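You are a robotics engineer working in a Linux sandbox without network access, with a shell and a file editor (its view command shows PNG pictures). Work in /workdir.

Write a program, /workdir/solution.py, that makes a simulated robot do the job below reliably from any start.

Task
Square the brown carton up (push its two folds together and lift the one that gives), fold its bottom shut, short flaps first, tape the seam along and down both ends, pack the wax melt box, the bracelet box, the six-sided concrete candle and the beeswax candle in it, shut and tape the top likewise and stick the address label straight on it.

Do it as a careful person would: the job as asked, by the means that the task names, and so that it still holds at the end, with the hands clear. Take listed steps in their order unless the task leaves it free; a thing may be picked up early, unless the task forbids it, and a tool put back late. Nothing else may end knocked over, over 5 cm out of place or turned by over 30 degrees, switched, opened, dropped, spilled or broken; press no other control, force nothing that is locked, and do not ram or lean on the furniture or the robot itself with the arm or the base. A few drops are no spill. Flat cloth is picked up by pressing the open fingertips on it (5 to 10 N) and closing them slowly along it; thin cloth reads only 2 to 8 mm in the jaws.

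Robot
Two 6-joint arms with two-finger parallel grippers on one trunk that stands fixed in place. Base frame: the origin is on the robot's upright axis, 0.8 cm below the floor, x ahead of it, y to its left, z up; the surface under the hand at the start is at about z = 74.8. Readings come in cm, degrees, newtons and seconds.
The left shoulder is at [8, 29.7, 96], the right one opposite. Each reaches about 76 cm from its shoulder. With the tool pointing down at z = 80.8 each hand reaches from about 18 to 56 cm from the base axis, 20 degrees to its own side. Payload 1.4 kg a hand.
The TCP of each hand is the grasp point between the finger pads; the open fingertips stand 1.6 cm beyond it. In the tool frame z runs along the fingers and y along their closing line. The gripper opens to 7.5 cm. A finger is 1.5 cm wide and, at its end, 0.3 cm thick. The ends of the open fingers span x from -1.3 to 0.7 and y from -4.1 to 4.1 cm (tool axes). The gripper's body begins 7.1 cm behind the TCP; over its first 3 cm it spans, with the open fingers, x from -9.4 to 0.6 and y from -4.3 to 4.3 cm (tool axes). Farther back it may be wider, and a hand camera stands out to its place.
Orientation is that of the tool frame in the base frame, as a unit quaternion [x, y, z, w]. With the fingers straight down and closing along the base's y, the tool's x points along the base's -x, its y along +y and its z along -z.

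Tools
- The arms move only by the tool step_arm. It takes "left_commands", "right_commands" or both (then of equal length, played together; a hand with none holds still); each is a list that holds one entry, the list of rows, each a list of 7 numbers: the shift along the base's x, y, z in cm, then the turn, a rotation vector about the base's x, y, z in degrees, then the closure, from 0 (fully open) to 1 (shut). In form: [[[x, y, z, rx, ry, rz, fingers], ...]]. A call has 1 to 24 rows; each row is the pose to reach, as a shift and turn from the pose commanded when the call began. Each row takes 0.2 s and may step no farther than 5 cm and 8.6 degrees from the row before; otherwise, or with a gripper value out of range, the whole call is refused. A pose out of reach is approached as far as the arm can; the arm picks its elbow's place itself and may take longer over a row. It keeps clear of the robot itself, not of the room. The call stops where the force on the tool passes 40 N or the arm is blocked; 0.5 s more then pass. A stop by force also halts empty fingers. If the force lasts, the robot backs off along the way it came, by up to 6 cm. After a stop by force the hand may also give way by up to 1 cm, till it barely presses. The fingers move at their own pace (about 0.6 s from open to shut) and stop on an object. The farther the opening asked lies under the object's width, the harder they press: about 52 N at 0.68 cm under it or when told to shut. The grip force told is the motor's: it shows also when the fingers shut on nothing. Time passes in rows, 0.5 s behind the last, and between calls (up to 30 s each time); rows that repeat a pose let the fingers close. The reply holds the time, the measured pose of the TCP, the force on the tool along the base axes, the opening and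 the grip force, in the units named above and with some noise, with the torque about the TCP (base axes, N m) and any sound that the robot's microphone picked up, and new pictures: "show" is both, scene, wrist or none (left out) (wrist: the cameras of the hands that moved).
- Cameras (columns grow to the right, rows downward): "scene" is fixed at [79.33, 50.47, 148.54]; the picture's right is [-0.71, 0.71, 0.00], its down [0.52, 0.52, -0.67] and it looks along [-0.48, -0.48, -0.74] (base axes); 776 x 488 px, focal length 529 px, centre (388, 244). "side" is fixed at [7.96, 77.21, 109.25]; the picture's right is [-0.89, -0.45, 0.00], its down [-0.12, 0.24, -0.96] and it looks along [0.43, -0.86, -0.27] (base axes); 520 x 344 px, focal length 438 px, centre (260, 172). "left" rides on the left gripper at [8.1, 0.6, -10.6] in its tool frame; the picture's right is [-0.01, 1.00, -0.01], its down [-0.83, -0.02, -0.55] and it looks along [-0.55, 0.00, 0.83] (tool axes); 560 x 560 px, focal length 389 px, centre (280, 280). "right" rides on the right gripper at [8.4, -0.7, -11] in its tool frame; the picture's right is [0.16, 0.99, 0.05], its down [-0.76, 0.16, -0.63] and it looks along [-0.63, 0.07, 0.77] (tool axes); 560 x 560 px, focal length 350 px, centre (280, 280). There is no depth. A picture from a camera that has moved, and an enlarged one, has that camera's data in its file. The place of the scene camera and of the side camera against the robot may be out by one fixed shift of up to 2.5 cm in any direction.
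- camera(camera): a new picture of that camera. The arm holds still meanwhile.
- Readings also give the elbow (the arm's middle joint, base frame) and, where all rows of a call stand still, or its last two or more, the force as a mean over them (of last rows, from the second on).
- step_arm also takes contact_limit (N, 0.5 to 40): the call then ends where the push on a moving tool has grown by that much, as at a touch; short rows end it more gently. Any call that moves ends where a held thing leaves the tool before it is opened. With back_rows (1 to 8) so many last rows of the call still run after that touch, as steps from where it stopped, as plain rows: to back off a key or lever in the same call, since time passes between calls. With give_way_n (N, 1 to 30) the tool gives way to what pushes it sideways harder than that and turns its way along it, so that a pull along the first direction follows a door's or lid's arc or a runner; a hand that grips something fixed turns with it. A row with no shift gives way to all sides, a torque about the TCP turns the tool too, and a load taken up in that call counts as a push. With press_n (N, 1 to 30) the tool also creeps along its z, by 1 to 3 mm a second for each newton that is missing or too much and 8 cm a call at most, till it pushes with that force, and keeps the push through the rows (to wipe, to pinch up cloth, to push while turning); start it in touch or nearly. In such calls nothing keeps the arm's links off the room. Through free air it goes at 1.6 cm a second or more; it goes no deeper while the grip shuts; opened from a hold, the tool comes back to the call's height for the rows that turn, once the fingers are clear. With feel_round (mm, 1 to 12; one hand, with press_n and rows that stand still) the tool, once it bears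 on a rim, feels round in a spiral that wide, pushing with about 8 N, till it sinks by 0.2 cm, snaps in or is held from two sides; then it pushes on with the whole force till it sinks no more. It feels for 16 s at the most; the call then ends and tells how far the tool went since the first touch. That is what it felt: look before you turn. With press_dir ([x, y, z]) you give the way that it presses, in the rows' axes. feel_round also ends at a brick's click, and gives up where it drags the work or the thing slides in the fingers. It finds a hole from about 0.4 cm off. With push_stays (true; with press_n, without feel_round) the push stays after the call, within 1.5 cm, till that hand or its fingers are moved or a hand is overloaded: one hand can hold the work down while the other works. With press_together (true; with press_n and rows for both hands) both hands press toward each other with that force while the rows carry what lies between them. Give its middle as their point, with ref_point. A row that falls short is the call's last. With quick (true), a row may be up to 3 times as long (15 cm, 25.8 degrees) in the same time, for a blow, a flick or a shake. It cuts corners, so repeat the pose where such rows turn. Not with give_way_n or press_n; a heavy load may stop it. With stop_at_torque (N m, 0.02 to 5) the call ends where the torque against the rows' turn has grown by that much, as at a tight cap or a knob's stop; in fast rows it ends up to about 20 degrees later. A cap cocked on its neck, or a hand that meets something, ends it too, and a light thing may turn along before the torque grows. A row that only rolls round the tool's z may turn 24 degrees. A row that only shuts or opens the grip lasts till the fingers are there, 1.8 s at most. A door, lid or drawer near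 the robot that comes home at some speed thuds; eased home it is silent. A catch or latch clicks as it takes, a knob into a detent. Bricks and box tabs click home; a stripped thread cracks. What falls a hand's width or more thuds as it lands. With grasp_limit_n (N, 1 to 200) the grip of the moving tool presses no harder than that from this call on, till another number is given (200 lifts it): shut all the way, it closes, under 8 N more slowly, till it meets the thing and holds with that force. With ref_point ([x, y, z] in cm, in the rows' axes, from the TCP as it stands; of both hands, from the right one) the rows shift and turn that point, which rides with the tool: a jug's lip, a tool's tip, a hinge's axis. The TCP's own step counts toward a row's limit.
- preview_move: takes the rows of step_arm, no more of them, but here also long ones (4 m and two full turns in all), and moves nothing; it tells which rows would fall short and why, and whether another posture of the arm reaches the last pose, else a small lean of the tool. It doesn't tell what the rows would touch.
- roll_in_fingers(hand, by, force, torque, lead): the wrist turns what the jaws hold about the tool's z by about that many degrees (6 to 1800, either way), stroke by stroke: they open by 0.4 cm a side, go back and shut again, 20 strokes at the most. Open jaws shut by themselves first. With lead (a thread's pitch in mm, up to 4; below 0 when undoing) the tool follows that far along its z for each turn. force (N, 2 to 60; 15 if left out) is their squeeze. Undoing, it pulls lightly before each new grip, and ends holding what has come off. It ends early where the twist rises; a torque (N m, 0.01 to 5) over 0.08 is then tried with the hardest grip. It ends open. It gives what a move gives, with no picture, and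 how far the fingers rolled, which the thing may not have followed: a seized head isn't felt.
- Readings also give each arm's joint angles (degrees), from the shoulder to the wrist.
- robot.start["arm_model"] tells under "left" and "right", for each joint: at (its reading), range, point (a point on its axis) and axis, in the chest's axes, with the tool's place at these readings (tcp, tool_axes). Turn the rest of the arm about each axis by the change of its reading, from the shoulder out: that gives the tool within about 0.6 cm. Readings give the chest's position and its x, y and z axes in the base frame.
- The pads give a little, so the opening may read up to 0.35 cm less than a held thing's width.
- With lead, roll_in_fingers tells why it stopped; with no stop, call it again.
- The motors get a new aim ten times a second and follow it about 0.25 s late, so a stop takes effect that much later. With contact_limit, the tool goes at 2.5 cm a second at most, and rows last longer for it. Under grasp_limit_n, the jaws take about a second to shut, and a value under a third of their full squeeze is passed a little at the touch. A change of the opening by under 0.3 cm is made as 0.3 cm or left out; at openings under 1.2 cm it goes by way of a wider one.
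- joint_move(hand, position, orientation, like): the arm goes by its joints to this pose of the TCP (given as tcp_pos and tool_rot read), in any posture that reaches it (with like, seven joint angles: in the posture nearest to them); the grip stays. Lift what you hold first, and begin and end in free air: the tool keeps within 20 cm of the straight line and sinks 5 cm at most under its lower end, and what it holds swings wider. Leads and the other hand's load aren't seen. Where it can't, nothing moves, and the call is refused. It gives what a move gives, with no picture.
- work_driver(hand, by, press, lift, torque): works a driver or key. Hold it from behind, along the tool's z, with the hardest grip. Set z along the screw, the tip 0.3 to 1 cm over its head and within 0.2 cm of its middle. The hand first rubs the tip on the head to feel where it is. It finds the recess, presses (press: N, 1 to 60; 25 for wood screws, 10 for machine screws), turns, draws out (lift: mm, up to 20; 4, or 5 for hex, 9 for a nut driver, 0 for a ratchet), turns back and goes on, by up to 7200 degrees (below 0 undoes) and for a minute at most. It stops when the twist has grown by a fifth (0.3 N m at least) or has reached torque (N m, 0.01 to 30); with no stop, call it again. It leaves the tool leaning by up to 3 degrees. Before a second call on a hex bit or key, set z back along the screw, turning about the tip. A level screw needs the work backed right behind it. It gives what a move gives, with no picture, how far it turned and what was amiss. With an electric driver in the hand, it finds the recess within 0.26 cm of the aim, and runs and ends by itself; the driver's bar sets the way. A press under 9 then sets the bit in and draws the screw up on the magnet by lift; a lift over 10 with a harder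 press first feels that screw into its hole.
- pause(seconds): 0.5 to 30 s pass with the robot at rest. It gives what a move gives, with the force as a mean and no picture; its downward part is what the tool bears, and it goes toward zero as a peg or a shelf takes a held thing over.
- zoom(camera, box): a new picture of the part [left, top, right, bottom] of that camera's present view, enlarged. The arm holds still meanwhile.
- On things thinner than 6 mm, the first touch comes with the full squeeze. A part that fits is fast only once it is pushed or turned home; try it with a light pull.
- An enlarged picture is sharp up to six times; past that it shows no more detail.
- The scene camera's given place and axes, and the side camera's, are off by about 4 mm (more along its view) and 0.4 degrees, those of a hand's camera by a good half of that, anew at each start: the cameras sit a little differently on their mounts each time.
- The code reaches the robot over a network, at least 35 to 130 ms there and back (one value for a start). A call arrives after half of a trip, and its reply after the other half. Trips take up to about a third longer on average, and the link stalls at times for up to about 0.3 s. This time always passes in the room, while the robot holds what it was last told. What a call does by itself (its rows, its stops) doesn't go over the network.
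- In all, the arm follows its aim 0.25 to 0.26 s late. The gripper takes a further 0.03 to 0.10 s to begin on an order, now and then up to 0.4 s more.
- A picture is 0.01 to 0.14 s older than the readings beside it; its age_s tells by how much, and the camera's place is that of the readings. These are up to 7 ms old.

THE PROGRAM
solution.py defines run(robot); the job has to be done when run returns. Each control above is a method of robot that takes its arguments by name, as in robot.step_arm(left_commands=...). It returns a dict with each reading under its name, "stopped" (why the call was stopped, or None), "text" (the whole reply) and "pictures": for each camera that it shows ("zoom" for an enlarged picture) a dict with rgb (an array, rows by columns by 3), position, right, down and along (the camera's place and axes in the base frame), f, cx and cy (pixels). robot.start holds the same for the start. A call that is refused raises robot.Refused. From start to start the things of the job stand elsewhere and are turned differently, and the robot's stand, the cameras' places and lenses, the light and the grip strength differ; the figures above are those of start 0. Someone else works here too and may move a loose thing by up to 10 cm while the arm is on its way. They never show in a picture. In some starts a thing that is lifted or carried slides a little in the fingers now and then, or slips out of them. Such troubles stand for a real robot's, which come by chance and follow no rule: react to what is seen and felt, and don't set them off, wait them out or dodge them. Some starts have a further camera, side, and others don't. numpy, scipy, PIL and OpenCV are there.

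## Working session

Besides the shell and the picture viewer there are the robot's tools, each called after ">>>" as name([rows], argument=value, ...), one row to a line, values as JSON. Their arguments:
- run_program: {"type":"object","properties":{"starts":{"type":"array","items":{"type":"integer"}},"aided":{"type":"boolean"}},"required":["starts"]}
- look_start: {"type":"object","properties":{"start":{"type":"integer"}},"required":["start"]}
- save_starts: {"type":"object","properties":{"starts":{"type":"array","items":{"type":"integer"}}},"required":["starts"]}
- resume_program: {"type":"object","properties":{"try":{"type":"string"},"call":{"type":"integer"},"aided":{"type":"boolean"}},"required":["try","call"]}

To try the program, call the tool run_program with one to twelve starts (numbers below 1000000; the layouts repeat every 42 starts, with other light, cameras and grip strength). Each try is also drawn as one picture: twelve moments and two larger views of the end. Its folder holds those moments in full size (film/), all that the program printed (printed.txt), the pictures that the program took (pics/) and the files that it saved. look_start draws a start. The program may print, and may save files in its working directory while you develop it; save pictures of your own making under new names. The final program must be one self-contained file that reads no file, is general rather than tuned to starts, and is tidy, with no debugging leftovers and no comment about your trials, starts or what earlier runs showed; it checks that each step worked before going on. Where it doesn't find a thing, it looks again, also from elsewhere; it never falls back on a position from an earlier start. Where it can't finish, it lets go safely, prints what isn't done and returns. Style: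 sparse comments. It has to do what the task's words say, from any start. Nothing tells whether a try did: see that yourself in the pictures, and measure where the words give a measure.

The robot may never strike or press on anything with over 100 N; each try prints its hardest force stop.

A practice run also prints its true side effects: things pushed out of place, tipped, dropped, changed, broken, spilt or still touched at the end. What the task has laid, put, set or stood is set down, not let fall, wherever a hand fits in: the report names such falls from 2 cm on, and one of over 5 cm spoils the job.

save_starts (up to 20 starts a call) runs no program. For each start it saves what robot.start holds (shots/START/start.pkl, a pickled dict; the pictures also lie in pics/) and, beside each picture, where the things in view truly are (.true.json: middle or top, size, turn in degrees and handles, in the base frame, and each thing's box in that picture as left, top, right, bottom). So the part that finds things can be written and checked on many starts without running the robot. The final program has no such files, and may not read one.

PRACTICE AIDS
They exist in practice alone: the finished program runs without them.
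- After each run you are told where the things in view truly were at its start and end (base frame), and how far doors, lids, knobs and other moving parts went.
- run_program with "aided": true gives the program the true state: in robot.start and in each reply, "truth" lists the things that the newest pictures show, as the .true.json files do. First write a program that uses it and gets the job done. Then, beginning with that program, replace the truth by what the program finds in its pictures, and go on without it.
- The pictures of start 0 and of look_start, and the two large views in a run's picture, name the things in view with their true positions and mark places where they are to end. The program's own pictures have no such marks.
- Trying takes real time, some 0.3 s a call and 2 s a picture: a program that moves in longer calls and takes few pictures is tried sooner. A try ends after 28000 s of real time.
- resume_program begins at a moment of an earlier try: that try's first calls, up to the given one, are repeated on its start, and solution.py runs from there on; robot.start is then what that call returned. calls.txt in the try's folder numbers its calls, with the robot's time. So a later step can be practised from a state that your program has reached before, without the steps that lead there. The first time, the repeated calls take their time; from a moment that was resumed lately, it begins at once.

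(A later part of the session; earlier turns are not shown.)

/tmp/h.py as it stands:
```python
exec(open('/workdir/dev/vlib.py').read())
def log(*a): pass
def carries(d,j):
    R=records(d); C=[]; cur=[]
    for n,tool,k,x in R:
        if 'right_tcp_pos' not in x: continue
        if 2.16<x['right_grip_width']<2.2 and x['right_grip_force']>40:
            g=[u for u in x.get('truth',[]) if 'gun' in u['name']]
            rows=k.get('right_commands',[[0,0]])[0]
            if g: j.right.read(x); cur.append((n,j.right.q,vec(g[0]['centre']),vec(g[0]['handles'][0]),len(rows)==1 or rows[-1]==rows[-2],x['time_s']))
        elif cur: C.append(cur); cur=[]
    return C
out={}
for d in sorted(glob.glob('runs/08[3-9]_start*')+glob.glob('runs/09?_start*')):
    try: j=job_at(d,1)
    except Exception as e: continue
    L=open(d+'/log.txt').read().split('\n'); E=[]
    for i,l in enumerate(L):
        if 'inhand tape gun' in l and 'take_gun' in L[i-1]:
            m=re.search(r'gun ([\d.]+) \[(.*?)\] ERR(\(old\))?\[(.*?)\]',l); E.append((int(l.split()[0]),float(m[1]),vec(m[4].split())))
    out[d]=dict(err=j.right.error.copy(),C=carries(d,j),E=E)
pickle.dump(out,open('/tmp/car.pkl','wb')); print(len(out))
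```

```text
truly, at the start (base frame, cm): brown carton middle [47.9, 6.8, 74.9], turned -91.0 degrees; wax melt box middle [43.1, 26.3, 76.1], turned 83.0 degrees; brown carton inside top [43.2, 6.9, 82.6], turned -91.0 degrees; bracelet box middle [61.9, 44.2, 76.3], turned -95.0 degrees; six-sided concrete candle middle [36.7, 38.7, 76.8], turned 55.0 degrees; beeswax candle middle [44.2, 49.5, 78.4], turned -28.0 degrees; address label middle [65.0, -40.0, 82.2], turned -85.0 degrees; brown carton back bottom flap middle [38.5, -8.0, 75.8], turned to 0.0 degrees (shut 90.0, open 0.0); brown carton right bottom flap middle [38.9, -11.0, 75.2], turned to -0.0 degrees (shut 90.0, open 0.0); brown carton front bottom flap middle [38.8, 7.0, 74.9], turned to 0.0 degrees (shut 90.0, open 0.0); brown carton left bottom flap middle [39.2, 10.0, 75.5], turned to 0.0 degrees (shut 90.0, open 0.0); brown carton back wall middle [47.7, -8.2, 75.8], turned to 178.0 degrees (shut 90.0, open 0.0); brown carton right wall middle [47.6, -11.2, 75.2], turned to 2.0 degrees (shut 90.0, open 0.0); brown carton left wall middle [48.0, 9.8, 75.5], turned to 2.0 degrees (shut 90.0, open 0.0); brown carton back top flap middle [56.8, -8.3, 75.8], turned to 0.0 degrees (shut 90.0, open 0.0); brown carton front top flap middle [57.1, 6.6, 74.9], turned to 0.0 degrees (shut 90.0, open 0.0)
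truly, at the end (base frame, cm): brown carton middle [42.2, 5.5, 80.2], turned 35.0 degrees; wax melt box middle [52.3, 2.0, 76.8], turned 35.0 degrees; brown carton inside top [46.6, -0.8, 75.5], turned 35.0 degrees; bracelet box middle [52.3, 2.2, 79.7], turned 36.0 degrees; six-sided concrete candle middle [41.7, -6.3, 77.5], turned 65.0 degrees; beeswax candle middle [45.2, -0.6, 78.9], turned -83.0 degrees; address label middle [47.3, -4.0, 85.7], turned -54.0 degrees
truly, parts that move: brown carton back bottom flap turns from 90 (shut) to 0 (open) degrees: 0 at the start, -12.9 to 90.7 on the way, 90 at the end; brown carton right bottom flap turns from 90 (shut) to 0 (open) degrees: -0 at the start, -0 to 154.6 on the way, 89.7 at the end; brown carton front bottom flap turns from 90 (shut) to 0 (open) degrees: 0 at the start, -1.9 to 90.5 on the way, 90 at the end; brown carton left bottom flap turns from 90 (shut) to 0 (open) degrees: 0 at the start, 0 to 150.5 on the way, 89.7 at the end; brown carton back wall turns from 90 (shut) to 0 (open) degrees: 178 at the start, 48 to 178 on the way, 91.5 at the end; brown carton right wall turns from 90 (shut) to 0 (open) degrees: 2 at the start, 2 to 132 on the way, 88.5 at the end; brown carton left wall turns from 90 (shut) to 0 (open) degrees: 2 at the start, 2 to 132 on the way, 88.5 at the end; brown carton back top flap turns from 90 (shut) to 0 (open) degrees: 0 at the start, -0.9 to 90.3 on the way, 90.3 at the end
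The carton is packed, taped and labelled.

start 167: the program ran to its end; ended at 1184 s after 593 calls; force stops 0; side effects: none; picture: runs/095_start167/film.png
truly, at the start (base frame, cm): brown carton middle [44.2, 11.3, 74.6], turned -89.0 degrees; wax melt box middle [51.9, 39.9, 75.8], turned 97.0 degrees; brown carton inside top [39.5, 11.2, 82.3], turned -89.0 degrees; bracelet box middle [63.0, 33.4, 76.0], turned -134.0 degrees; six-sided concrete candle middle [38.9, 44.1, 76.6], turned -11.0 degrees; beeswax candle middle [44.0, 38.3, 78.3], turned -59.0 degrees; address label middle [60.4, -41.1, 81.9], turned -112.0 degrees; brown carton back bottom flap middle [35.4, -3.9, 75.5], turned to 0.0 degrees (shut 90.0, open 0.0); brown carton right bottom flap middle [35.9, -6.9, 74.9], turned to -0.0 degrees (shut 90.0, open 0.0); brown carton front bottom flap middle [35.1, 11.1, 74.6], turned to 0.0 degrees (shut 90.0, open 0.0); brown carton left bottom flap middle [35.4, 14.1, 75.3], turned to 0.0 degrees (shut 90.0, open 0.0); brown carton back wall middle [44.6, -3.7, 75.5], turned to 178.0 degrees (shut 90.0, open 0.0); brown carton right wall middle [44.6, -6.7, 74.9], turned to 2.0 degrees (shut 90.0, open 0.0); brown carton left wall middle [44.2, 14.3, 75.3], turned to 2.0 degrees (shut 90.0, open 0.0); brown carton back top flap middle [53.7, -3.5, 75.5], turned to 0.0 degrees (shut 90.0, open 0.0); brown carton right top flap middle [53.4, -6.5, 74.9], turned to -0.0 degrees (shut 90.0, open 0.0)
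truly, at the end (base frame, cm): brown carton middle [42.5, 5.2, 79.9], turned 38.0 degrees; wax melt box middle [52.0, 2.9, 76.5], turned -142.0 degrees; brown carton inside top [47.3, -0.9, 75.2], turned 38.0 degrees; bracelet box middle [52.0, 2.9, 79.3], turned 39.0 degrees; six-sided concrete candle middle [42.7, -6.7, 77.3], turned 8.0 degrees; beeswax candle middle [45.5, -0.2, 78.8], turned -28.0 degrees; address label middle [47.9, -4.3, 85.4], turned -52.0 degrees; red tape gun middle [52.5, -24.5, 77.3], turned 24.0 degrees; brown carton left wall middle [39.0, -7.4, 79.9], turned to 88.5 degrees (shut 90.0, open 0.0); label feeder middle [62.9, -42.1, 78.2], turned -112.0 degrees; brown carton left top flap middle [42.0, -4.9, 84.8], turned to 90.0 degrees (shut 90.0, open 0.0)
truly, parts that move: brown carton back bottom flap turns from 90 (shut) to 0 (open) degrees: 0 at the start, -13.1 to 90.7 on the way, 90 at the end; brown carton right bottom flap turns from 90 (shut) to 0 (open) degrees: -0 at the start, -0 to 152.8 on the way, 89.7 at the end; brown carton front bottom flap turns from 90 (shut) to 0 (open) degrees: 0 at the start, -1.4 to 90.5 on the way, 90 at the end; brown carton left bottom flap turns from 90 (shut) to 0 (open) degrees: 0 at the start, 0 to 150.8 on the way, 89.7 at the end; brown carton back wall turns from 90 (shut) to 0 (open) degrees: 178 at the start, 47.8 to 178 on the way, 91.5 at the end; brown carton right wall turns from 90 (shut) to 0 (open) degrees: 2 at the start, 2 to 132.2 on the way, 88.5 at the end; brown carton left wall turns from 90 (shut) to 0 (open) degrees: 2 at the start, 2 to 132.2 on the way, 88.5 at the end; brown carton back top flap turns from 90 (shut) to 0 (open) degrees: 0 at the start, -2.3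 to 90.3 on the way, 90.3 at the end
The carton is packed, taped and labelled.

start 168: the program ran to its end; ended at 1179 s after 599 calls; force stops 0; side effects: none; picture: runs/095_start168/film.png
truly, at the start (base frame, cm): brown carton middle [42.5, 2.2, 75.0], turned -105.0 degrees; wax melt box middle [27.2, 27.2, 76.1], turned -126.0 degrees; brown carton inside top [37.9, 3.4, 82.6], turned -105.0 degrees; bracelet box middle [52.2, 29.0, 76.2], turned 141.0 degrees; six-sided concrete candle middle [38.9, 31.5, 77.0], turned 159.0 degrees; beeswax candle middle [33.1, 36.9, 78.6], turned -90.0 degrees; address label middle [43.3, -48.4, 82.3], turned -105.0 degrees; red tape gun middle [40.4, -32.9, 77.7], turned 29.0 degrees; label feeder middle [45.8, -49.1, 78.5], turned -105.0 degrees; brown carton right wall middle [37.8, -15.2, 75.2], turned to 2.0 degrees (shut 90.0, open 0.0); brown carton right bottom flap middle [29.3, -12.9, 75.2], turned to -0.0 degrees (shut 90.0, open 0.0); brown carton back wall middle [38.6, -12.3, 75.9], turned to 178.0 degrees (shut 90.0, open 0.0); brown carton back bottom flap middle [29.7, -9.9, 75.9], turned to 0.0 degrees (shut 90.0, open 0.0); brown carton back top flap middle [47.4, -14.7, 75.9], turned to 0.0 degrees (shut 90.0, open 0.0)
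truly, at the end (base frame, cm): brown carton middle [39.3, 10.0, 80.3], turned 42.0 degrees; wax melt box middle [49.5, 7.6, 76.8], turned -140.0 degrees; brown carton inside top [44.5, 4.3, 75.6], turned 42.0 degrees; bracelet box middle [49.6, 7.6, 79.5], turned 42.0 degrees; six-sided concrete candle middle [39.9, -1.7, 77.7], turned -48.0 degrees; beeswax candle middle [42.7, 4.8, 79.2], turned -55.0 degrees; address label middle [45.9, 1.5, 85.8], turned -48.0 degrees; red tape gun middle [39.7, -33.2, 77.7], turned 29.0 degrees; label feeder middle [45.8, -49.1, 78.5], turned -105.0 degrees; brown carton front top flap middle [41.9, 7.2, 85.6], turned to 90.2 degrees (shut 90.0, open 0.0); brown carton right top flap middle [49.6, 9.0, 85.2], turned to 89.9 degrees (shut 90.0, open 0.0)
truly, parts that move: brown carton right wall turns from 90 (shut) to 0 (open) degrees: 2 at the start, 2 to 134.5 on the way, 89.9 at the end; brown carton right bottom flap turns from 90 (shut) to 0 (open) degrees: -0 at the start, -0 to 151.9 on the way, 89.9 at the end; brown carton back wall turns from 90 (shut) to 0 (open) degrees: 178 at the start, 45.5 to 178 on the way, 90.1 at the end; brown carton back bottom flap turns from 90 (shut) to 0 (open) degrees: 0 at the start, -12.5 to 90.7 on the way, 90 at the end; brown carton back top flap turns from 90 (shut) to 0 (open) degrees: 0 at the start, -6.7 to 90.3 on the way, 90.2 at the end; brown carton left bottom flap turns from 90 (shut) to 0 (open) degrees: 0 at the start, 0 to 150 on the way, 89.7 at the end; brown carton left wall turns from 90 (shut) to 0 (open) degrees: 2 at the start, 2 to 134.5 on the way, 89.9 at the end; brown carton front bottom flap turns from 90 (shut) to 0 (open) degrees: 0 at the start,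 0 to 90.7 on the way, 90 at the end
The carton is packed, taped and labelled.

start 169: the program ran to its end; ended at 1255 s after 612 calls; force stops 0; side effects: none; picture: runs/095_start169/film.png
truly, at the start (base frame, cm): brown carton middle [39.3, 11.7, 73.7], turned -92.0 degrees; wax melt box middle [46.1, 38.5, 74.8], turned -168.0 degrees; brown carton inside top [34.6, 11.9, 81.4], turned -92.0 degrees; bracelet box middle [60.2, 24.2, 75.0], turned -57.0 degrees; six-sided concrete candle middle [31.4, 34.4, 75.5], turned -82.0 degrees; beeswax candle middle [35.9, 46.3, 77.1], turned -26.0 degrees; address label middle [39.1, -45.5, 81.0], turned -99.0 degrees; brown carton back bottom flap middle [29.5, -2.9, 74.6], turned to 0.0 degrees (shut 90.0, open 0.0); brown carton back wall middle [38.6, -3.3, 74.6], turned to 178.0 degrees (shut 90.0, open 0.0); brown carton front bottom flap middle [30.2, 12.0, 73.7], turned to 0.0 degrees (shut 90.0, open 0.0); brown carton left bottom flap middle [30.7, 15.0, 74.3], turned to 0.0 degrees (shut 90.0, open 0.0); brown carton left wall middle [39.4, 14.7, 74.3], turned to 2.0 degrees (shut 90.0, open 0.0); brown carton back top flap middle [47.8, -3.7, 74.6], turned to 0.0 degrees (shut 90.0, open 0.0); brown carton front top flap middle [48.4, 11.3, 73.7], turned to 0.0 degrees (shut 90.0, open 0.0); brown carton left top flap middle [48.1, 14.3, 74.3], turned to 0.0 degrees (shut 90.0, open 0.0); red tape gun middle [34.0, -28.3, 76.4], turned 31.0 degrees
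truly, at the end (base frame, cm): brown carton middle [44.3, 2.8, 79.0], turned 33.0 degrees; wax melt box middle [54.0, -0.7, 75.5], turned -147.0 degrees; brown carton inside top [48.6, -3.6, 74.3], turned 33.0 degrees; bracelet box middle [54.1, -0.6, 78.3], turned 34.0 degrees; six-sided concrete candle middle [44.2, -9.7, 76.2], turned -118.0 degrees; beeswax candle middle [47.1, -3.0, 77.6], turned 11.0 degrees; address label middle [49.0, -6.8, 84.5], turned -54.0 degrees; label feeder middle [41.7, -46.0, 77.3], turned -99.0 degrees; red tape gun middle [34.3, -28.7, 76.4], turned 29.0 degrees; brown carton left wall middle [39.8, -9.4, 79.0], turned to 88.7 degrees (shut 90.0, open 0.0); brown carton left top flap middle [42.9, -7.2, 83.9], turned to 90.0 degrees (shut 90.0, open 0.0)
truly, parts that move: brown carton back bottom flap turns from 90 (shut) to 0 (open) degrees: 0 at the start, -13.3 to 90.7 on the way, 90 at the end; brown carton back wall turns from 90 (shut) to 0 (open) degrees: 178 at the start, 47.5 to 178 on the way, 91.3 at the end; brown carton front bottom flap turns from 90 (shut) to 0 (open) degrees: 0 at the start, -1.6 to 90.5 on the way, 90 at the end; brown carton left bottom flap turns from 90 (shut) to 0 (open) degrees: 0 at the start, 0 to 148.8 on the way, 89.7 at the end; brown carton left wall turns from 90 (shut) to 0 (open) degrees: 2 at the start, 2 to 132.5 on the way, 88.7 at the end; brown carton back top flap turns from 90 (shut) to 0 (open) degrees: 0 at the start, -6.4 to 90.3 on the way, 90.3 at the end; brown carton front top flap turns from 90 (shut) to 0 (open) degrees: 0 at the start, -12.6 to 90.3 on the way, 90.2 at the end; brown carton left top flap turns from 90 (shut) to 0 (open) degrees: 0 at the start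, -112.8 to 102.5 on the way, 90 at the end
The carton is packed, taped and labelled.

start 170: the program ran to its end; ended at 1214 s after 610 calls; force stops 0; side effects: none; picture: runs/095_start170/film.png
truly, at the start (base frame, cm): brown carton middle [47.5, 6.8, 74.3], turned -92.0 degrees; wax melt box middle [50.9, 45.7, 75.5], turned -172.0 degrees; brown carton inside top [42.8, 6.9, 82.0], turned -92.0 degrees; bracelet box middle [61.2, 30.7, 75.7], turned -45.0 degrees; six-sided concrete candle middle [49.0, 27.1, 76.3], turned 179.0 degrees; beeswax candle middle [38.6, 22.5, 78.0], turned 14.0 degrees; address label middle [51.1, -45.8, 81.6], turned -73.0 degrees; brown carton back bottom flap middle [38.0, -7.9, 75.2], turned to 0.0 degrees (shut 90.0, open 0.0); brown carton left bottom flap middle [38.9, 10.1, 75.0], turned to 0.0 degrees (shut 90.0, open 0.0); brown carton right bottom flap middle [38.3, -10.9, 74.6], turned to -0.0 degrees (shut 90.0, open 0.0); brown carton front bottom flap middle [38.4, 7.1, 74.3], turned to 0.0 degrees (shut 90.0, open 0.0); brown carton left wall middle [47.6, 9.8, 75.0], turned to 2.0 degrees (shut 90.0, open 0.0); brown carton back wall middle [47.1, -8.2, 75.2], turned to 178.0 degrees (shut 90.0, open 0.0); brown carton right wall middle [47.0, -11.2, 74.6], turned to 2.0 degrees (shut 90.0, open 0.0); brown carton left top flap middle [56.3, 9.6, 75.0], turned to 0.0 degrees (shut 90.0, open 0.0); brown carton front top flap middle [56.6, 6.6, 74.3], turned to 0.0 degrees (shut 90.0, open 0.0)
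truly, at the end (base frame, cm): brown carton middle [40.5, 4.9, 79.6], turned 41.0 degrees; wax melt box middle [50.0, 3.5, 76.2], turned -138.0 degrees; brown carton inside top [45.5, -0.9, 74.9], turned 41.0 degrees; bracelet box middle [50.9, 3.2, 79.1], turned 41.0 degrees; six-sided concrete candle middle [41.3, -6.5, 77.1], turned 131.0 degrees; beeswax candle middle [43.7, -0.1, 78.6], turned 57.0 degrees; address label middle [46.1, -4.2, 85.1], turned -48.0 degrees; label feeder middle [53.6, -45.0, 77.9], turned -73.0 degrees; brown carton left wall middle [37.7, -7.8, 79.6], turned to 88.1 degrees (shut 90.0, open 0.0); brown carton left top flap middle [40.5, -5.2, 84.5], turned to 89.9 degrees (shut 90.0, open 0.0); red tape gun middle [58.2, -27.8, 77.0], turned 12.0 degrees
truly, parts that move: brown carton back bottom flap turns from 90 (shut) to 0 (open) degrees: 0 at the start, -13.4 to 90.5 on the way, 90 at the end; brown carton left bottom flap turns from 90 (shut) to 0 (open) degrees: 0 at the start, 0 to 147.3 on the way, 89.7 at the end; brown carton right bottom flap turns from 90 (shut) to 0 (open) degrees: -0 at the start, -0 to 154.6 on the way, 89.7 at the end; brown carton front bottom flap turns from 90 (shut) to 0 (open) degrees: 0 at the start, -1.5 to 90.4 on the way, 90 at the end; brown carton left wall turns from 90 (shut) to 0 (open) degrees: 2 at the start, 2 to 130.9 on the way, 88.1 at the end; brown carton back wall turns from 90 (shut) to 0 (open) degrees: 178 at the start, 49.1 to 178 on the way, 91.9 at the end; brown carton right wall turns from 90 (shut) to 0 (open) degrees: 2 at the start, 2 to 130.9 on the way, 88.1 at the end; brown carton left top flap turns from 90 (shut) to 0 (open) degrees: 0 at the start, -107.3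 to 97.5 on the way, 89.9 at the end
The carton is packed, taped and labelled.
```

```bash
cd /workdir; cp solution.py /tmp/final_095.py; cat src/h_tape.py; cat runs/095_start164/printed.txt; ls runs/095_start164 runs/095_start164/pics | head -30
```

```text
# ---------------------------------------------------------------- taping and turning over

END = LONG / 2 + BOARD + ROLLER_RADIUS
# Roller along the seam and above the top, the gun's pitch, push outward and downward, the gun's yaw.
TAPE_START = ((END + 2.5, 3, 37), (END + 2.5, -1.2, 45, 0, 0, -8), (END + 1.8, -4.8, 55, 0, 0, -14))
TAPE_FAR_END = ((END + .5, -5, 58, -7, 0, -15), (END + .4, -3.2, 57, -7, 0, -13), (END + .3, -1.5, 55, -7, 0, -9))
TAPE_FAR_EDGE = ((END, .1, 52, -7, -1, -6), (END - .4, 1.1, 49, -6, 0, -3), (END - 1.8, 1.4, 46, -4.5, 3))
TAPE_TOP = tuple((x, ROLLER_RADIUS - .3, pitch, -pull, 6) for x, pitch, pull in (
    (8.6, 45, 3.5), (8.6, 45, 1), (5.5, 44, 4.5), (2, 43, 4.5), (-2, 40, 4.5), (-5.5, 35, 4.5), (-9, 31, 4.5), (-9, 31, 1)))
TAPE_NEAR_EDGE = ((-10.3, .9, 30, -3, 4), (-END, .6, 30, -2, 1), (-END - .1, -.4, 30))
TAPE_NEAR_END = ((-END + .3, -.8, 30, 6, 1), (-END + .3, -2.6, 29, 7.5, 2), (-END + .3, -4.5, 28, 7.5, 3))
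TAPE_CUT = ((-END + .6, -4.5, 40, 7.5, 2), (-END + .8, -4.5, 50, 7, 2), (-END + .4, -4.5, 58, 6, 3))
TAPE_OFF = ((-15.5, -5, 52),)
PIVOT = vec(-3.5, 0, 1.6 - TALL / 2)


def roller_in_hand(grasp):
    return PAD + (ROLLER - grasp.point) @ grasp.R


def roll_tape(grasp, top, stages):
    """Aims for the gun's roller on the lengthwise carton."""
    def aim(x, z, pitch, outward=0, down=0, yaw=0):
        G = spin(yaw) @ turn(pitch * Y) @ turn(90 * X)
        return Aim(vec(x, 0, top + z), G @ grasp.R, None, vec(outward, 0, -down), roller_in_hand(grasp))

    return [aim(*stage) for stage in stages]


class Taper(Folder):
    def taping_site(self, rim):
        sites = self.sites(np.arange(42, 54), np.arange(-7, 4), range(18, 40, 3))
        counter = span_short_flaps(rim, 0, 1.5, 0) if rim < TALL + 2 else back_wall(rim, 2.5)
        stages = TAPE_START + TAPE_NEAR_EDGE + TAPE_NEAR_END + TAPE_OFF
        aims = {self.left: [push_left_flap(rim, -2, .5), counter, push_left_flap(rim, 5.6, 0, 0, 25)],
                self.right: [pinch_right_flap(rim), push_right_flap(rim, .4, 4.8), hold_right_flap(rim, -4, 1),
                             *roll_tape(grasp_on(self.gun, self.gun.tilt, 0), rim, stages)]}
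        cost = norm((sites - vec(47, -2, self.level, 28)) / vec(10, 10, 1, 20), axis=1)
        return self.choose_site(sites, cost, .85 * FOOTPRINT, aims, [self.gun])

    def take_gun(self):
        """Takes it anew if it has slid in the fingers on being lifted."""
        gun, site, right, grasp = self.gun, self.carton.x, self.right, grasp_on(self.gun, self.gun.tilt, 0)
        self.stretches, gun.restaged = [], False
        for last_try in (False, False, True):
            self.pick(gun, lambda: [grasp] if gun.restaged or self.awkward(gun, gun.x) < 3 else self.restage(gun))
            held = self.in_hand(gun, grasp, gun.drops)
            if last_try or norm(held.point - grasp.point) < 1 and right.width > right.gripped - .025:
                break
            self.put(gun, gun.x[:4], held)
        self.go(right, site, roll_tape(grasp, rim_height(site) + BOARD, TAPE_START)[0], .7)
        gun.grasp = self.in_hand(gun, grasp)

    def seam_from_hand(self):
        """The carton's site, moved sideways to where the taping hand's own camera shows the seam."""
        site, across = self.carton.x, toward(self.carton.x[3] + 90)
        found = fit(standing_carton, site, [1.5, 1.5] + [0] * 8, [self.rig.view(self.right)], 1.2)
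        log('seam', round(found.evidence, 2), (found.x - site)[:3] @ spin(site[3]))
        return site[:4] + (found.evidence > .45) * ((found.x - site)[:3] @ across) * np.r_[across, 0]

    def run_tape(self):
        """Up the far end, along the seam and down the near end, while the left hand holds the carton."""
        rig, gun, grasp, left, right = self.rig, self.gun, self.gun.grasp, self.left, self.right
        site, seam, rim = self.carton.x, self.seam_from_hand(), rim_height(self.carton.x)
        hold, track, S = partial(push_left_flap, rim + .1), seam.copy(), spin(site[3])

        def roller():
            return (right.point(roller_in_hand(grasp)) - seam[:3]) @ S

        def depth():
            return rim + BOARD - roller()[2]

        def roll(stages, face=ZERO, speed=.6, veer=ZERO):
            """Keeps to the seam, and takes the face that the roller presses on to be where it is felt."""
            rig.heard = ''
            for aim in roll_tape(grasp, rim + BOARD, stages):
                track[:3] += S @ veer
                self.play(track, {right: [aim]}, speed, swing=3)
                off = roller() - aim.point
                shift = (track - seam)[:3] @ S * (1 - face) + .8 * off * face - .6 * off * Y
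                track[:3] = seam[:3] + S @ np.clip(shift, (-4, -1.3, -1.2), 1.2)
                log('roller', *roller_state(self, grasp), shift.round(1))
            return rig.heard

        def note(heard, in_place=True):
            self.stretches.append(in_place and 'rip' in heard and 'snap' not in heard)
            log('stretch', self.stretches, heard)

        roll(TAPE_START, speed=1)
        self.play(self.seat, {left: [hold(-2.4, -.5, 14 if rim < TALL + 2 else 18, ahead=2, roll=28)]})
        low_enough = depth() > 2.5
        note(roll(TAPE_FAR_END, X), low_enough)
        roll(TAPE_FAR_EDGE, veer=-.5 * Y)
        roll(TAPE_TOP[:2], Z)
        self.play(self.seat, {left: [hold(-2.4, .6, 2, roll=28), hold(-1, 1.5, roll=28)]}, 1.5)
        self.play(site, {left: [hold(5.6, 1.5, 0, 60, -1), hold(5.6, 0, 12, 60, -1)]}, 1.5)
        note(roll(TAPE_TOP[2:5], Z, veer=.15 * Y) + roll(TAPE_TOP[5:], Z, veer=.4 * Y))
        self.play(site, {left: [hold(5.6, 1.5, 0, 60, -1), hold(5.6, 1.5, 0, 25, 0), hold(5.6, -.3, 15, 25, 0)]})
        on_top = depth()
        roll(TAPE_NEAR_EDGE[:2])
        for _ in range(4):
            if depth() < on_top + .8:
                roll(TAPE_NEAR_EDGE[1:2], veer=-X)
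        roll(TAPE_NEAR_EDGE[2:])
        heard = roll(TAPE_NEAR_END, X)
        note(heard.partition('snap')[0], depth() > 4)
        roll(TAPE_CUT)
        roll(TAPE_OFF, speed=1.5)
        self.play(site, {left: [hold(5.6, 2, 0, 25, 0), hold(13, 6, 0, 25, 0)]}, 2)
        self.put(gun, gun.x[:4], grasp)

    def tape_has_run(self):
        return sum(self.stretches) == 3

    def seam_is_covered(self):
        carton, self.taped = self.carton, True
        carton.x[LEFT_FLAP:FAR_FLAP + 1] = 90
        top = rim_height(carton.x) + BOARD
        strip = partial(upright, [cuboid(-LONG / 2 - BOARD, LONG / 2 + BOARD, -2.4, 2.4, top, top + .01)])
        with suppress(Failed):
            views = self.watch(*self.rig.arms)
            found = fit(strip, carton.x[:4], (1, 1, 0, 3), views)
            log('strip', found.evidence, (found.x[:3] - carton.x[:3]) @ spin(carton.x[3]), found.x[3] - carton.x[3])
            if found.evidence > .35 and norm(found.x[:3] - carton.x[:3]) < 1.8:
                return True
        self.taped = False
        return False

    def tape(self):
        if not self.tape_has_run():
            self.run_tape()
        if not self.tape_has_run():
            raise Failed('the tape did not run off in one piece')
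        if not self.seam_is_covered():
            raise Failed('the tape does not cover the seam')

    def prepare_to_tape_again(self):
        if not (self.stretches and self.seam_is_covered()):
            self.watch(*self.rig.arms)
            self.fold_long_flaps()
        elif self.tape_has_run():
            return
        else:
            self.seat = self.carton.x
            self.go(self.left, self.seat, push_left_flap(rim_height(self.seat), -2.4, 2, roll=28))
        self.take_gun()

    def put_gun_back(self):
        """As near to where it lay at first as the carton allows."""
        def distance(sites):
            return norm(wrap(sites - self.gun_home) / vec(3, 3, 1, 20), axis=-1)

        self.rig.stand_by(self.left)
        if distance(self.gun.x[:4]) > 1:
            sites = self.gun_home + np.stack(grid(range(-12, 13), range(-20, 5), [0], range(-30, 31, 10)), -1)
            room = self.room_for(self.gun, sites, dots(self.neighbours(self.gun)) * (X + Y))
            self.shift(self.gun, sites, np.sqrt(distance(sites)) + 3 * lack(room, 1.5))
        self.rig.stand_by(self.right)

    def side_grip(self, arm, stages):
        """The closed fingers against a long wall. Only their very ends have grip, so they lean but little."""
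        azimuth, dip, roll = grid(range(-44, 45, 4), range(0, 25, 4), range(0, 360, 20))
        z = toward(azimuth - 90 * arm.side) * cos(dip)[:, None] - np.outer(sin(dip), Z)
        R = frame(z, np.cross(z, Z)) @ spin(roll)

        def aims(R):
            return [seen_from_base(site, Aim(vec(x, arm.side * (SHORT / 2 + BOARD + out), height),
                                             R @ spin(twist - arm.side * pitch), 1, -arm.side * push * Y))
                    for site, x, height, twist, pitch, out, push in stages]

        lean = norm(arm.side * R[:, 1, :2] + (.05, 0), axis=1)
        best, flaw = self.rig.choose({arm: postures(arm, np.zeros(4), aims(R))}, 15 * np.maximum(lean, .12) ** 2, 2,
                                     opening=0, shape=self.obstacles(self.carton), alone=True)
        log('side', flaw, azimuth[best], dip[best], arm.side * R[best, 1], margin(postures(arm, np.zeros(4), aims(R[best]))).min().round())
        return aims(R[best])

    def carry_by_walls(self, place, legs):
        """Between both hands' fingertips, through legs of stages: site, place along it, height, twist and pitch."""
        carton, arms, squeeze = self.carton, self.rig.arms, (8, 11, 6, 13)[self.rig.attempt]
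        first, last = (carton.x[:4].copy(), place[0], place[2], 0, legs[0][0][-1]), legs[-1][-1]
        legs = [[(*first, 1.5, 0), (*first, 0, 0), (*first, 0, squeeze)],
                *([(*stage, 0, squeeze) for stage in leg] for leg in legs), [(*last, 0, 0), (*last, 3.5, 0)]]
        paths, slacks = {arm: self.side_grip(arm, sum(legs, [(*first, 3.5, 0)])) for arm in arms}, []
        for arm in arms:
            self.go(arm, np.zeros(4), paths[arm].pop(0))

        def snug(aim):
            return aim._replace(point=aim.point + aim.force / squeeze * sum(slacks[:1]) / 2)

        for leg in legs:
            if slacks and slacks[-1] > slacks[0] + .8:
                raise Failed('the carton has slipped from the fingertips')
            self.play(np.zeros(4), {arm: [snug(path.pop(0)) for _ in leg] for arm, path in paths.items()}, .7, rest=3)
            slacks.append(SHORT + 2 * BOARD - norm(self.left.point() - self.right.point()))
            log('slack', slacks[-1].round(2))
        carton.x[:4] = last[0]

    def swing_over(self):
        """Lifts the carton near its open end; twisting the hands against each other lets it swing round."""
        carton, goal = self.carton, vec(43, 0, self.level, 4)
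        if carton.x[4] < 0:
            raise Failed('the carton has rolled the wrong way')
        goal[0] += max(0, 1.5 - self.inset(upright([FOOTPRINT], goal)[0]).min())
        if norm((carton.x[:4] - goal) / vec(5, 4, 9, 7)) > 1:
            middle = tumbled(ZERO, carton.x[4])
            self.carry_by_walls(middle, [[(site, 0, middle[2], 0, 0) for site in np.linspace(carton.x[:4], goal, 4)[1:]]])
        self.carry_by_walls(tumbled(PIVOT, carton.x[4]), [
            [(goal, PIVOT[0], 20, twist, -12) for twist in (0, *(10, -10) * 4, 0)],
            [(goal, *place, 0, 20) for place in ((-8.5, 19.5), (-8.5, 18), (-4, 16.8), (1, 15.3))],
            [(goal, *place, 0, 20) for place in ((4, 13), (4.5, 8.9))]])
        carton.x[4] = 180

    def watch_tumbling(self):
        self.watch_angle(0, self.carton.x[4:], (-90, 0, 90, 180))

    def turn_over(self):
        carton = self.carton
        if carton.model is standing_carton:
            carton.model, carton.x, self.taped = tumbling_carton, np.r_[carton.x[:4], 0], False
        if carton.x[4] != 180:
            self.swing_over()
            self.watch_tumbling()
        if carton.x[4] != 180:
            raise Failed('the carton does not swing over')
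        carton.model, carton.x = standing_carton, np.r_[carton.x[:4], 90, 0, 0, 0, 0, 90]
Stopped because the tape did not run off in one piece. Not done: taping the top, sticking the label on, smoothing the label down, putting the tape gun back
runs/095_start164:
calls.txt
film
film.png
pics
printed.txt
solution.py

runs/095_start164/pics:
000_left.json
000_left.png
000_right.json
000_right.png
000_scene.json
000_scene.png
000_side.json
000_side.png
003_left.json
003_left.png
006_left.json
006_left.png
010_left.json
010_left.png
012_left.json
012_left.png
015_left.json
015_left.png
018_left.json
018_left.png
020_left.json
```

View /workdir/runs/095_start164/film.png

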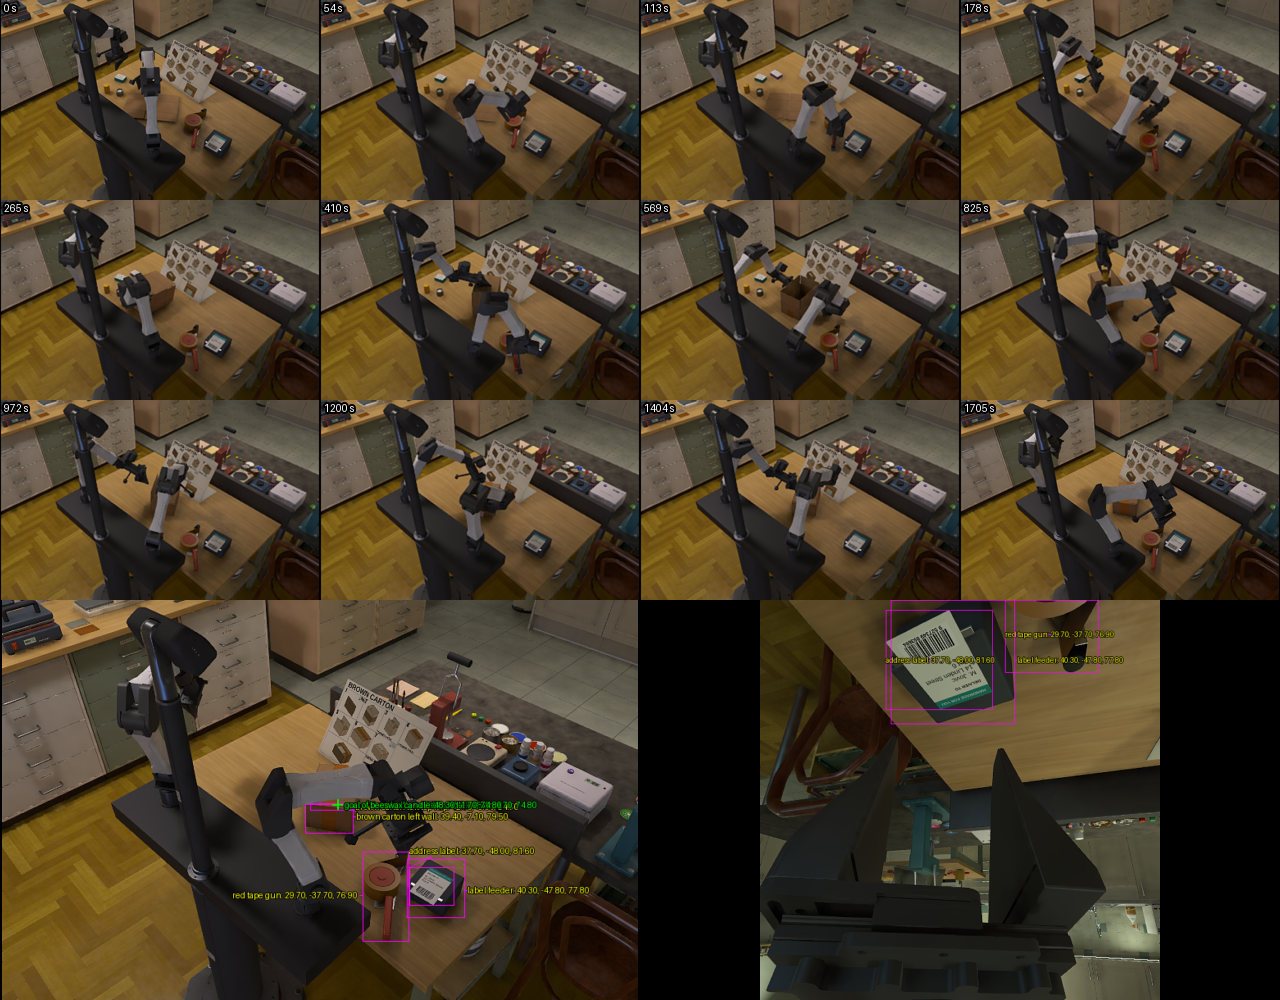

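```bash
cd /workdir; sed -n '470,640p' runs/095_start164/calls.txt | cut -c1-160; cat src/y_run.py; cat dev/h.py
```

```text
470 940.8 s pause
471 944.3 s step_arm
472 946.3 s step_arm
473 946.4 s camera
474 948.7 s step_arm
475 948.7 s camera
476 948.9 s zoom
477 955.4 s step_arm
478 956.5 s step_arm
479 960.9 s step_arm
480 964.9 s step_arm
481 967.6 s step_arm
482 967.7 s camera
483 967.9 s zoom
484 971.5 s step_arm
485 976.7 s step_arm
486 981.0 s step_arm
487 984.6 s step_arm
488 986.1 s step_arm
489 989.1 s step_arm
490 989.2 s camera
491 989.4 s zoom
492 993.0 s step_arm
493 993.0 s camera
494 993.2 s zoom
495 998.2 s step_arm
496 998.2 s camera
497 1001.6 s step_arm
498 1001.6 s camera
499 1003.7 s step_arm
500 1005.7 s step_arm
501 1005.8 s camera
502 1005.9 s zoom
503 1008.6 s step_arm
504 1008.7 s camera
505 1011.8 s step_arm
506 1012.8 s step_arm
507 1014.5 s step_arm
508 1014.6 s camera
509 1014.8 s zoom
510 1020.7 s step_arm
511 1021.5 s step_arm
512 1021.5 s camera
513 1021.7 s zoom
514 1022.1 s camera
515 1023.2 s step_arm
516 1024.8 s step_arm
517 1026.5 s step_arm
518 1027.5 s step_arm
519 1029.4 s step_arm
520 1031.0 s step_arm
521 1032.5 s step_arm
522 1034.1 s step_arm
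523 1035.6 s step_arm
524 1037.4 s step_arm
525 1039.1 s step_arm
526 1040.3 s step_arm
527 1042.7 s step_arm
528 1045.4 s step_arm
529 1047.8 s step_arm
530 1049.9 s step_arm
531 1052.3 s step_arm
532 1054.6 s step_arm
533 1057.0 s step_arm
534 1058.1 s step_arm
535 1062.3 s step_arm
536 1063.6 s step_arm
537 1065.0 s step_arm
538 1066.1 s step_arm
539 1067.5 s step_arm
540 1069.0 s step_arm
541 1070.8 s step_arm
542 1073.3 s step_arm
543 1075.5 s step_arm
544 1077.0 s step_arm
545 1078.8 s step_arm
546 1081.1 s step_arm
547 1086.9 s step_arm
548 1091.9 s step_arm
549 1091.9 s camera
550 1092.0 s zoom
551 1094.3 s step_arm
552 1095.2 s step_arm
553 1096.6 s step_arm
554 1099.2 s step_arm
555 1100.9 s step_arm
556 1101.0 s camera
557 1104.3 s step_arm
558 1104.3 s camera
559 1104.5 s zoom
560 1107.7 s step_arm
561 1110.6 s step_arm
562 1110.7 s camera
563 1110.9 s zoom
564 1116.8 s step_arm
565 1116.9 s camera
566 1120.0 s step_arm
567 1120.1 s camera
568 1121.9 s step_arm
569 1123.9 s step_arm
570 1124.0 s camera
571 1124.1 s zoom
572 1126.7 s step_arm
573 1126.8 s camera
574 1129.9 s step_arm
575 1131.0 s step_arm
576 1132.8 s step_arm
577 1132.8 s camera
578 1133.0 s zoom
579 1139.2 s step_arm
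580 1141.1 s step_arm
581 1141.2 s camera
582 1141.3 s zoom
583 1141.5 s camera
584 1142.7 s step_arm
585 1144.4 s step_arm
586 1146.1 s step_arm
587 1149.1 s step_arm
588 1151.0 s step_arm
589 1152.6 s step_arm
590 1154.1 s step_arm
591 1155.7 s step_arm
592 1157.0 s step_arm
593 1158.8 s step_arm
594 1160.5 s step_arm
595 1161.7 s step_arm
596 1164.0 s step_arm
597 1166.8 s step_arm
598 1169.1 s step_arm
599 1171.3 s step_arm
600 1173.6 s step_arm
601 1176.0 s step_arm
602 1178.3 s step_arm
603 1179.5 s step_arm
604 1183.6 s step_arm
605 1185.0 s step_arm
606 1186.3 s step_arm
607 1187.5 s step_arm
608 1188.8 s step_arm
609 1190.4 s step_arm
610 1192.1 s step_arm
611 1194.7 s step_arm
612 1196.8 s step_arm
613 1198.4 s step_arm
614 1200.1 s step_arm
615 1202.5 s step_arm
616 1208.1 s step_arm
617 1211.1 s step_arm
618 1211.1 s camera
619 1211.3 s zoom
620 1213.5 s step_arm
621 1214.5 s step_arm
622 1215.8 s step_arm
623 1218.4 s step_arm
624 1220.4 s step_arm
625 1220.4 s camera
626 1224.0 s step_arm
627 1224.0 s camera
628 1224.2 s zoom
629 1227.6 s step_arm
630 1230.4 s step_arm
631 1230.5 s camera
632 1230.7 s zoom
633 1234.1 s step_arm
634 1234.2 s camera
635 1237.4 s step_arm
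636 1237.4 s camera
637 1239.4 s step_arm
638 1241.0 s step_arm
639 1241.0 s camera
640 1241.2 s zoom


# ---------------------------------------------------------------- the job

ATTEMPTS = 6


class Job(Packer):
    STEPS = (('survey', 'finding the things'),
             ('make_room', 'making room for the carton'),
             ('square', 'squaring the carton'),
             ('stand', 'standing it bottom up'),
             ('fold_short_flaps', 'folding the short bottom flaps'),
             ('fold_long_flaps', 'folding the long bottom flaps'),
             ('take_gun', 'taking the tape gun'),
             ('tape', 'taping the bottom'),
             ('turn_over', 'turning the carton over'),
             ('open_top', 'opening its top'),
             ('pack', 'packing the goods'),
             ('fold_top_short_flaps', 'folding the short top flaps'),
             ('fold_long_flaps', 'folding the long top flaps'),
             ('take_gun', 'taking the tape gun again'),
             ('tape', 'taping the top'),
             ('label', 'sticking the label on'),
             ('smooth_label', 'smoothing the label down'),
             ('put_gun_back', 'putting the tape gun back'))

    def withdraw(self, arm):
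        p, R = arm.pose()
        back, up, ahead, aside = grid((0, 3, 6), (3, 6, 9, 12), (-3, 0, 3), (-3, 0, 3, 6, 9))
        shifts = np.c_[ahead, aside * arm.side, up] - np.outer(back, R[:, 2])
        q = arm.joints(p + shifts[:, None] * vec(.5, 1)[:, None], R, ZERO)
        cost = norm(shifts - 7 * Z + 3 * R[:, 2], axis=1) / 5 + 4 * lack(self.rig.other(arm).distance(*arm.balls(q)).min(1), 10)
        best, _ = self.rig.choose({arm: q}, cost)
        self.rig.move({arm: [arm.to(p + fraction * shifts[best], R, by=ZERO) for fraction in (0, .5, 1)]}, 1.5)

    def note_slip(self, thing):
        arm, carton = thing.held, self.carton
        carried = arm.point(arm.load.mean(0)) - corners(thing.shape).mean(0)
        self.release(thing, thing.x[:4] + np.r_[carried[:2], 0, 0], 4)
        thing.upset = True
        if thing in self.goods and carton.model is standing_carton and carton.holds(thing.middle):
            thing.packed = carton.slot_of(thing.x)

    def back_off(self, *arms):
        """Frees the hands after a mishap."""
        for thing in self.things:
            if thing.held and (thing is self.carton or thing.held.width < thing.span - 1):
                self.note_slip(thing)
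        for arm in sorted(arms, key=lambda arm: -arm.point()[2]):
            if self.rig.gap(arm, arm.q) < 2.5:
                with suppress(Failed):
                    self.withdraw(arm)
        for thing in self.things:
            if thing.held:
                self.put(thing, thing.x, thing.grasp)

    def recover(self, step):
        if step == 'take_gun':
            return self.back_off(self.right)
        self.back_off(*self.rig.arms)
        if step in ('survey', 'make_room', 'put_gun_back'):
            return
        if self.carton.model is lying_carton:
            self.watch_tube()
        elif self.carton.model is tumbling_carton:
            self.watch_tumbling()
        elif step == 'tape':
            self.prepare_to_tape_again()
        else:
            self.watch(*self.rig.arms)

    def do(self, step):
        self.rig.body_margin = 0
        for attempt in range(ATTEMPTS):
            self.rig.attempt = min(attempt, 3)
            try:
                if attempt:
                    self.recover(step)
                return getattr(self, step)()
            except self.rig.troubles as trouble:
                log('!!TROUBLE', trouble)
                if attempt == ATTEMPTS - 1:
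                    raise

    def give_up(self):
        for action in (partial(self.back_off, *self.rig.arms), *(partial(self.rig.stand_by, arm) for arm in self.rig.arms)):
            try:
                action()
            except self.rig.troubles as trouble:
                print('The hands may not be clear:', trouble)


def run(robot):
    job = Job(robot)
    for done, (step, _) in enumerate(job.STEPS):
        try:
            job.do(step)
        except job.rig.troubles as trouble:
            job.give_up()
            print(f'Stopped because {trouble}. Not done:', ', '.join(words for _, words in job.STEPS[done:]))
            return
    print('The carton is packed, taped and labelled.')


# ================================================================ dev harness
import pickle, time, traceback, glob, os, sys
np.set_printoptions(precision=2, suppress=True, linewidth=220)
cv2.setNumThreads(1)
DEV = dict(n=0, truth={}, seen={}, t=0.)
def log(*a):
    if not a: return
    with open('log.txt', 'a') as f: print(f"{DEV['n']} {DEV['t']:.0f}s", *a, file=f)
def flaps():
    T = DEV['truth']; o = ''
    g = lambda n: '%.0f' % T['brown carton ' + n]['now'] if DEV['seen'].get('brown carton ' + n) == DEV['n'] else '-'
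    if DEV['seen'].get('brown carton') == DEV['n']: c = T['brown carton']; o = f"C{c['centre']} y{c['yaw']:.0f} t{c['tilt']} "
    return o + 'w' + '/'.join(g(s + ' wall') for s in ('left', 'back')) + ''.join(' ' + k[0].upper() + ','.join(g(f'{s} {k} flap') for s in ('left', 'right', 'front', 'back')) for k in ('bottom', 'top'))
def miss(thing, x):
    n = {'concrete candle': 'six-sided concrete candle', 'tape gun': 'red tape gun', 'label': 'address label', 'carton': 'brown carton'}.get(thing.name, thing.name)
    t = DEV['truth'].get(n)
    if not t: return ''
    old = '' if DEV['seen'][n] == DEV['n'] else '(old)'
    c = vec(t['centre']); mine = corners(thing.model(x)[:1]).mean(0) if hasattr(thing, 'nominal') else x[:3]
    if thing.name == 'carton': mine = min((thing.model(x)[k].mean((0, 1)) for k in (0, 6)), key=lambda m: norm(m - c))
    return f"ERR{old}{(mine - c).round(1)} {wrap(x[3] - t['yaw'], 30 if 'candle' in n else 90):.0f}" + (f" k{x[6] * thing.nominal[2] / t['size'][2]:.2f}" if hasattr(thing, 'nominal') else '')
def roller_state(j, grasp):
    if not DEV['truth']: return ()
    x = j.carton.x; S = spin(x[3]); o = x[:3] + (rim_height(x) + BOARD) * Z; G = j.right.pose()[1] @ grasp.R.T
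    g = DEV['truth']['red tape gun']; hv = vec(g['handles'][0]) - g['centre']; p = 191 - np.degrees(np.arctan2(hv[2], -np.hypot(*hv[:2])))
    true = g['centre'] + spin(g['yaw']) @ turn(p * Y) @ turn(90 * X) @ ROLLER
    c = DEV['truth']['brown carton']; yaw = x[3] + wrap(c['yaw'] - x[3], 180); T = spin(yaw); w = vec(c['centre'])
    oc = w - np.sign((w - x[:3]) @ S[:, 1]) * 7.675 * T[:, 1] + (TALL / 2 + BOARD) * Z
    return ((j.right.point(PAD + (ROLLER - grasp.point) @ grasp.R) - o) @ S).round(1), round(-np.degrees(np.arcsin(G[2, 0]))), 'true', ((true - oc) @ T).round(1), round(p), round(g['yaw'] - yaw), g['tilt'], 'f', push_estimate(j.right, PAD + (ROLLER - grasp.point) @ grasp.R, x[3])
def push_estimate(arm, by, yaw):
    nudged = arm.q + np.degrees(1e-4) * np.eye(6); J = (arm.point(by, nudged) - arm.point(by)) * 1e4
    tq = (inverse(arm.side, *arm.order[:2]) - arm.q) * JOINT_STIFFNESS
    if arm.weight: m = arm.load.mean(0); tq -= (arm.point(m, nudged) - arm.point(m))[:, 2] * 1e4 * arm.weight
    w = 1 / vec(150, 150, 150, 15, 15, 15)
    return (np.linalg.lstsq(J * w[:, None], tq * w, rcond=None)[0] @ spin(yaw)).round().astype(int)
class Recorder:
    def __init__(s, robot): s.r, s.start, s.Refused = robot, robot.start, robot.Refused
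    def __getattr__(s, tool):
        def call(**k):
            r = getattr(s.r, tool)(**k); DEV['n'] += 1; DEV['t'] = r.get('time_s', DEV['t'])
            for t in r.get('truth', []): DEV['truth'][t['name']] = t; DEV['seen'][t['name']] = DEV['n']
            slim = {**r, 'pictures': {c: {a: b for a, b in p.items() if a != 'rgb'} for c, p in r.get('pictures', {}).items()}}
            with open('rec.pkl', 'ab') as f: pickle.dump((DEV['n'], tool, k, slim), f)
            return r
        return call
_move = Rig.move
def logged_move(self, paths, *a, **k):
    fr = [f for f in traceback.extract_stack() if f.name not in ('logged_move', 'travel', 'grip', 'go', 'play')]
    where = f'{fr[-1].name}:{fr[-1].lineno}'; h = len(self.heard)
    try: _move(self, paths, *a, **k)
    except Failed as e: where += f' !!STOP {e}'; raise
    finally:
        (c1, r1), (c2, r2) = (arm.balls() for arm in self.arms); gap = (cdist(c1, c2) - r2 - r1[:, None]).min()
        log(' ', where, *[f"{arm.hand[0].upper()}{arm.point().round(1)} F{arm.force.round().astype(int)} w{arm.width:.2f} m{min(margin(inverse(arm.side, *o[:2])) for o in paths[arm]):.0f}" for arm in paths], f'gap{gap:.1f}' if gap < 3 else '', flaps(), self.heard[h:])
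Rig.move = logged_move
class Saver(pickle.Pickler):
    def persistent_id(s, o):
        if isinstance(o, Recorder): return 'robot'
        if callable(o) and globals().get(getattr(o, '__name__', '')) is o: return o.__name__
def load_job(file, robot):
    class Loader(pickle.Unpickler):
        def persistent_load(s, n): return robot if n == 'robot' else globals()[n]
    job, dev = Loader(open(file, 'rb')).load(); DEV.update(dev); job.rig.attempt = 0; job.carton.__class__ = Carton; [vars(a).setdefault(k, False) for a in job.rig.arms for k in ('idle', 'gripped')]; return job
def run(robot):
    robot = Recorder(robot); first = 0; t0 = robot.start['time_s']
    if t0 > 1:
        for file in sorted(glob.glob('/workdir/runs/*/ck_*.pkl'), key=os.path.getmtime, reverse=True):
            _, k, n, t, x = os.path.basename(file)[:-4].split('_')
            if abs(float(t) - t0) < .3 and abs(float(x) - robot.start['left_tcp_pos'][0]) < .3: break
        else: raise SystemExit('no checkpoint at %s' % t0)
        job, first = load_job(file, robot), int(k)
    else: job = Job(robot); pickle.dump(robot.start, open('start.pkl', 'wb'))
    for k, (step, _) in list(enumerate(Job.STEPS))[first:LAST + 1]:
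        log('==', k, step)
        try: job.do(step) if hasattr(job, 'do') else getattr(job, step)()
        except Exception as e:
            log(traceback.format_exc()); print('FAILED', k, step, repr(e)[:200]); job.give_up(); break
        job.rig.wait(.5)
        Saver(open(f"ck_{k + 1}_{DEV['n']}_{DEV['t']:.2f}_{job.left.told[0][0]:.2f}.pkl", 'wb')).dump((job, DEV))
    import resource
    print('cpu %.0f s, %.0f MB' % (time.process_time(), resource.getrusage(0).ru_maxrss / 1e3))
```

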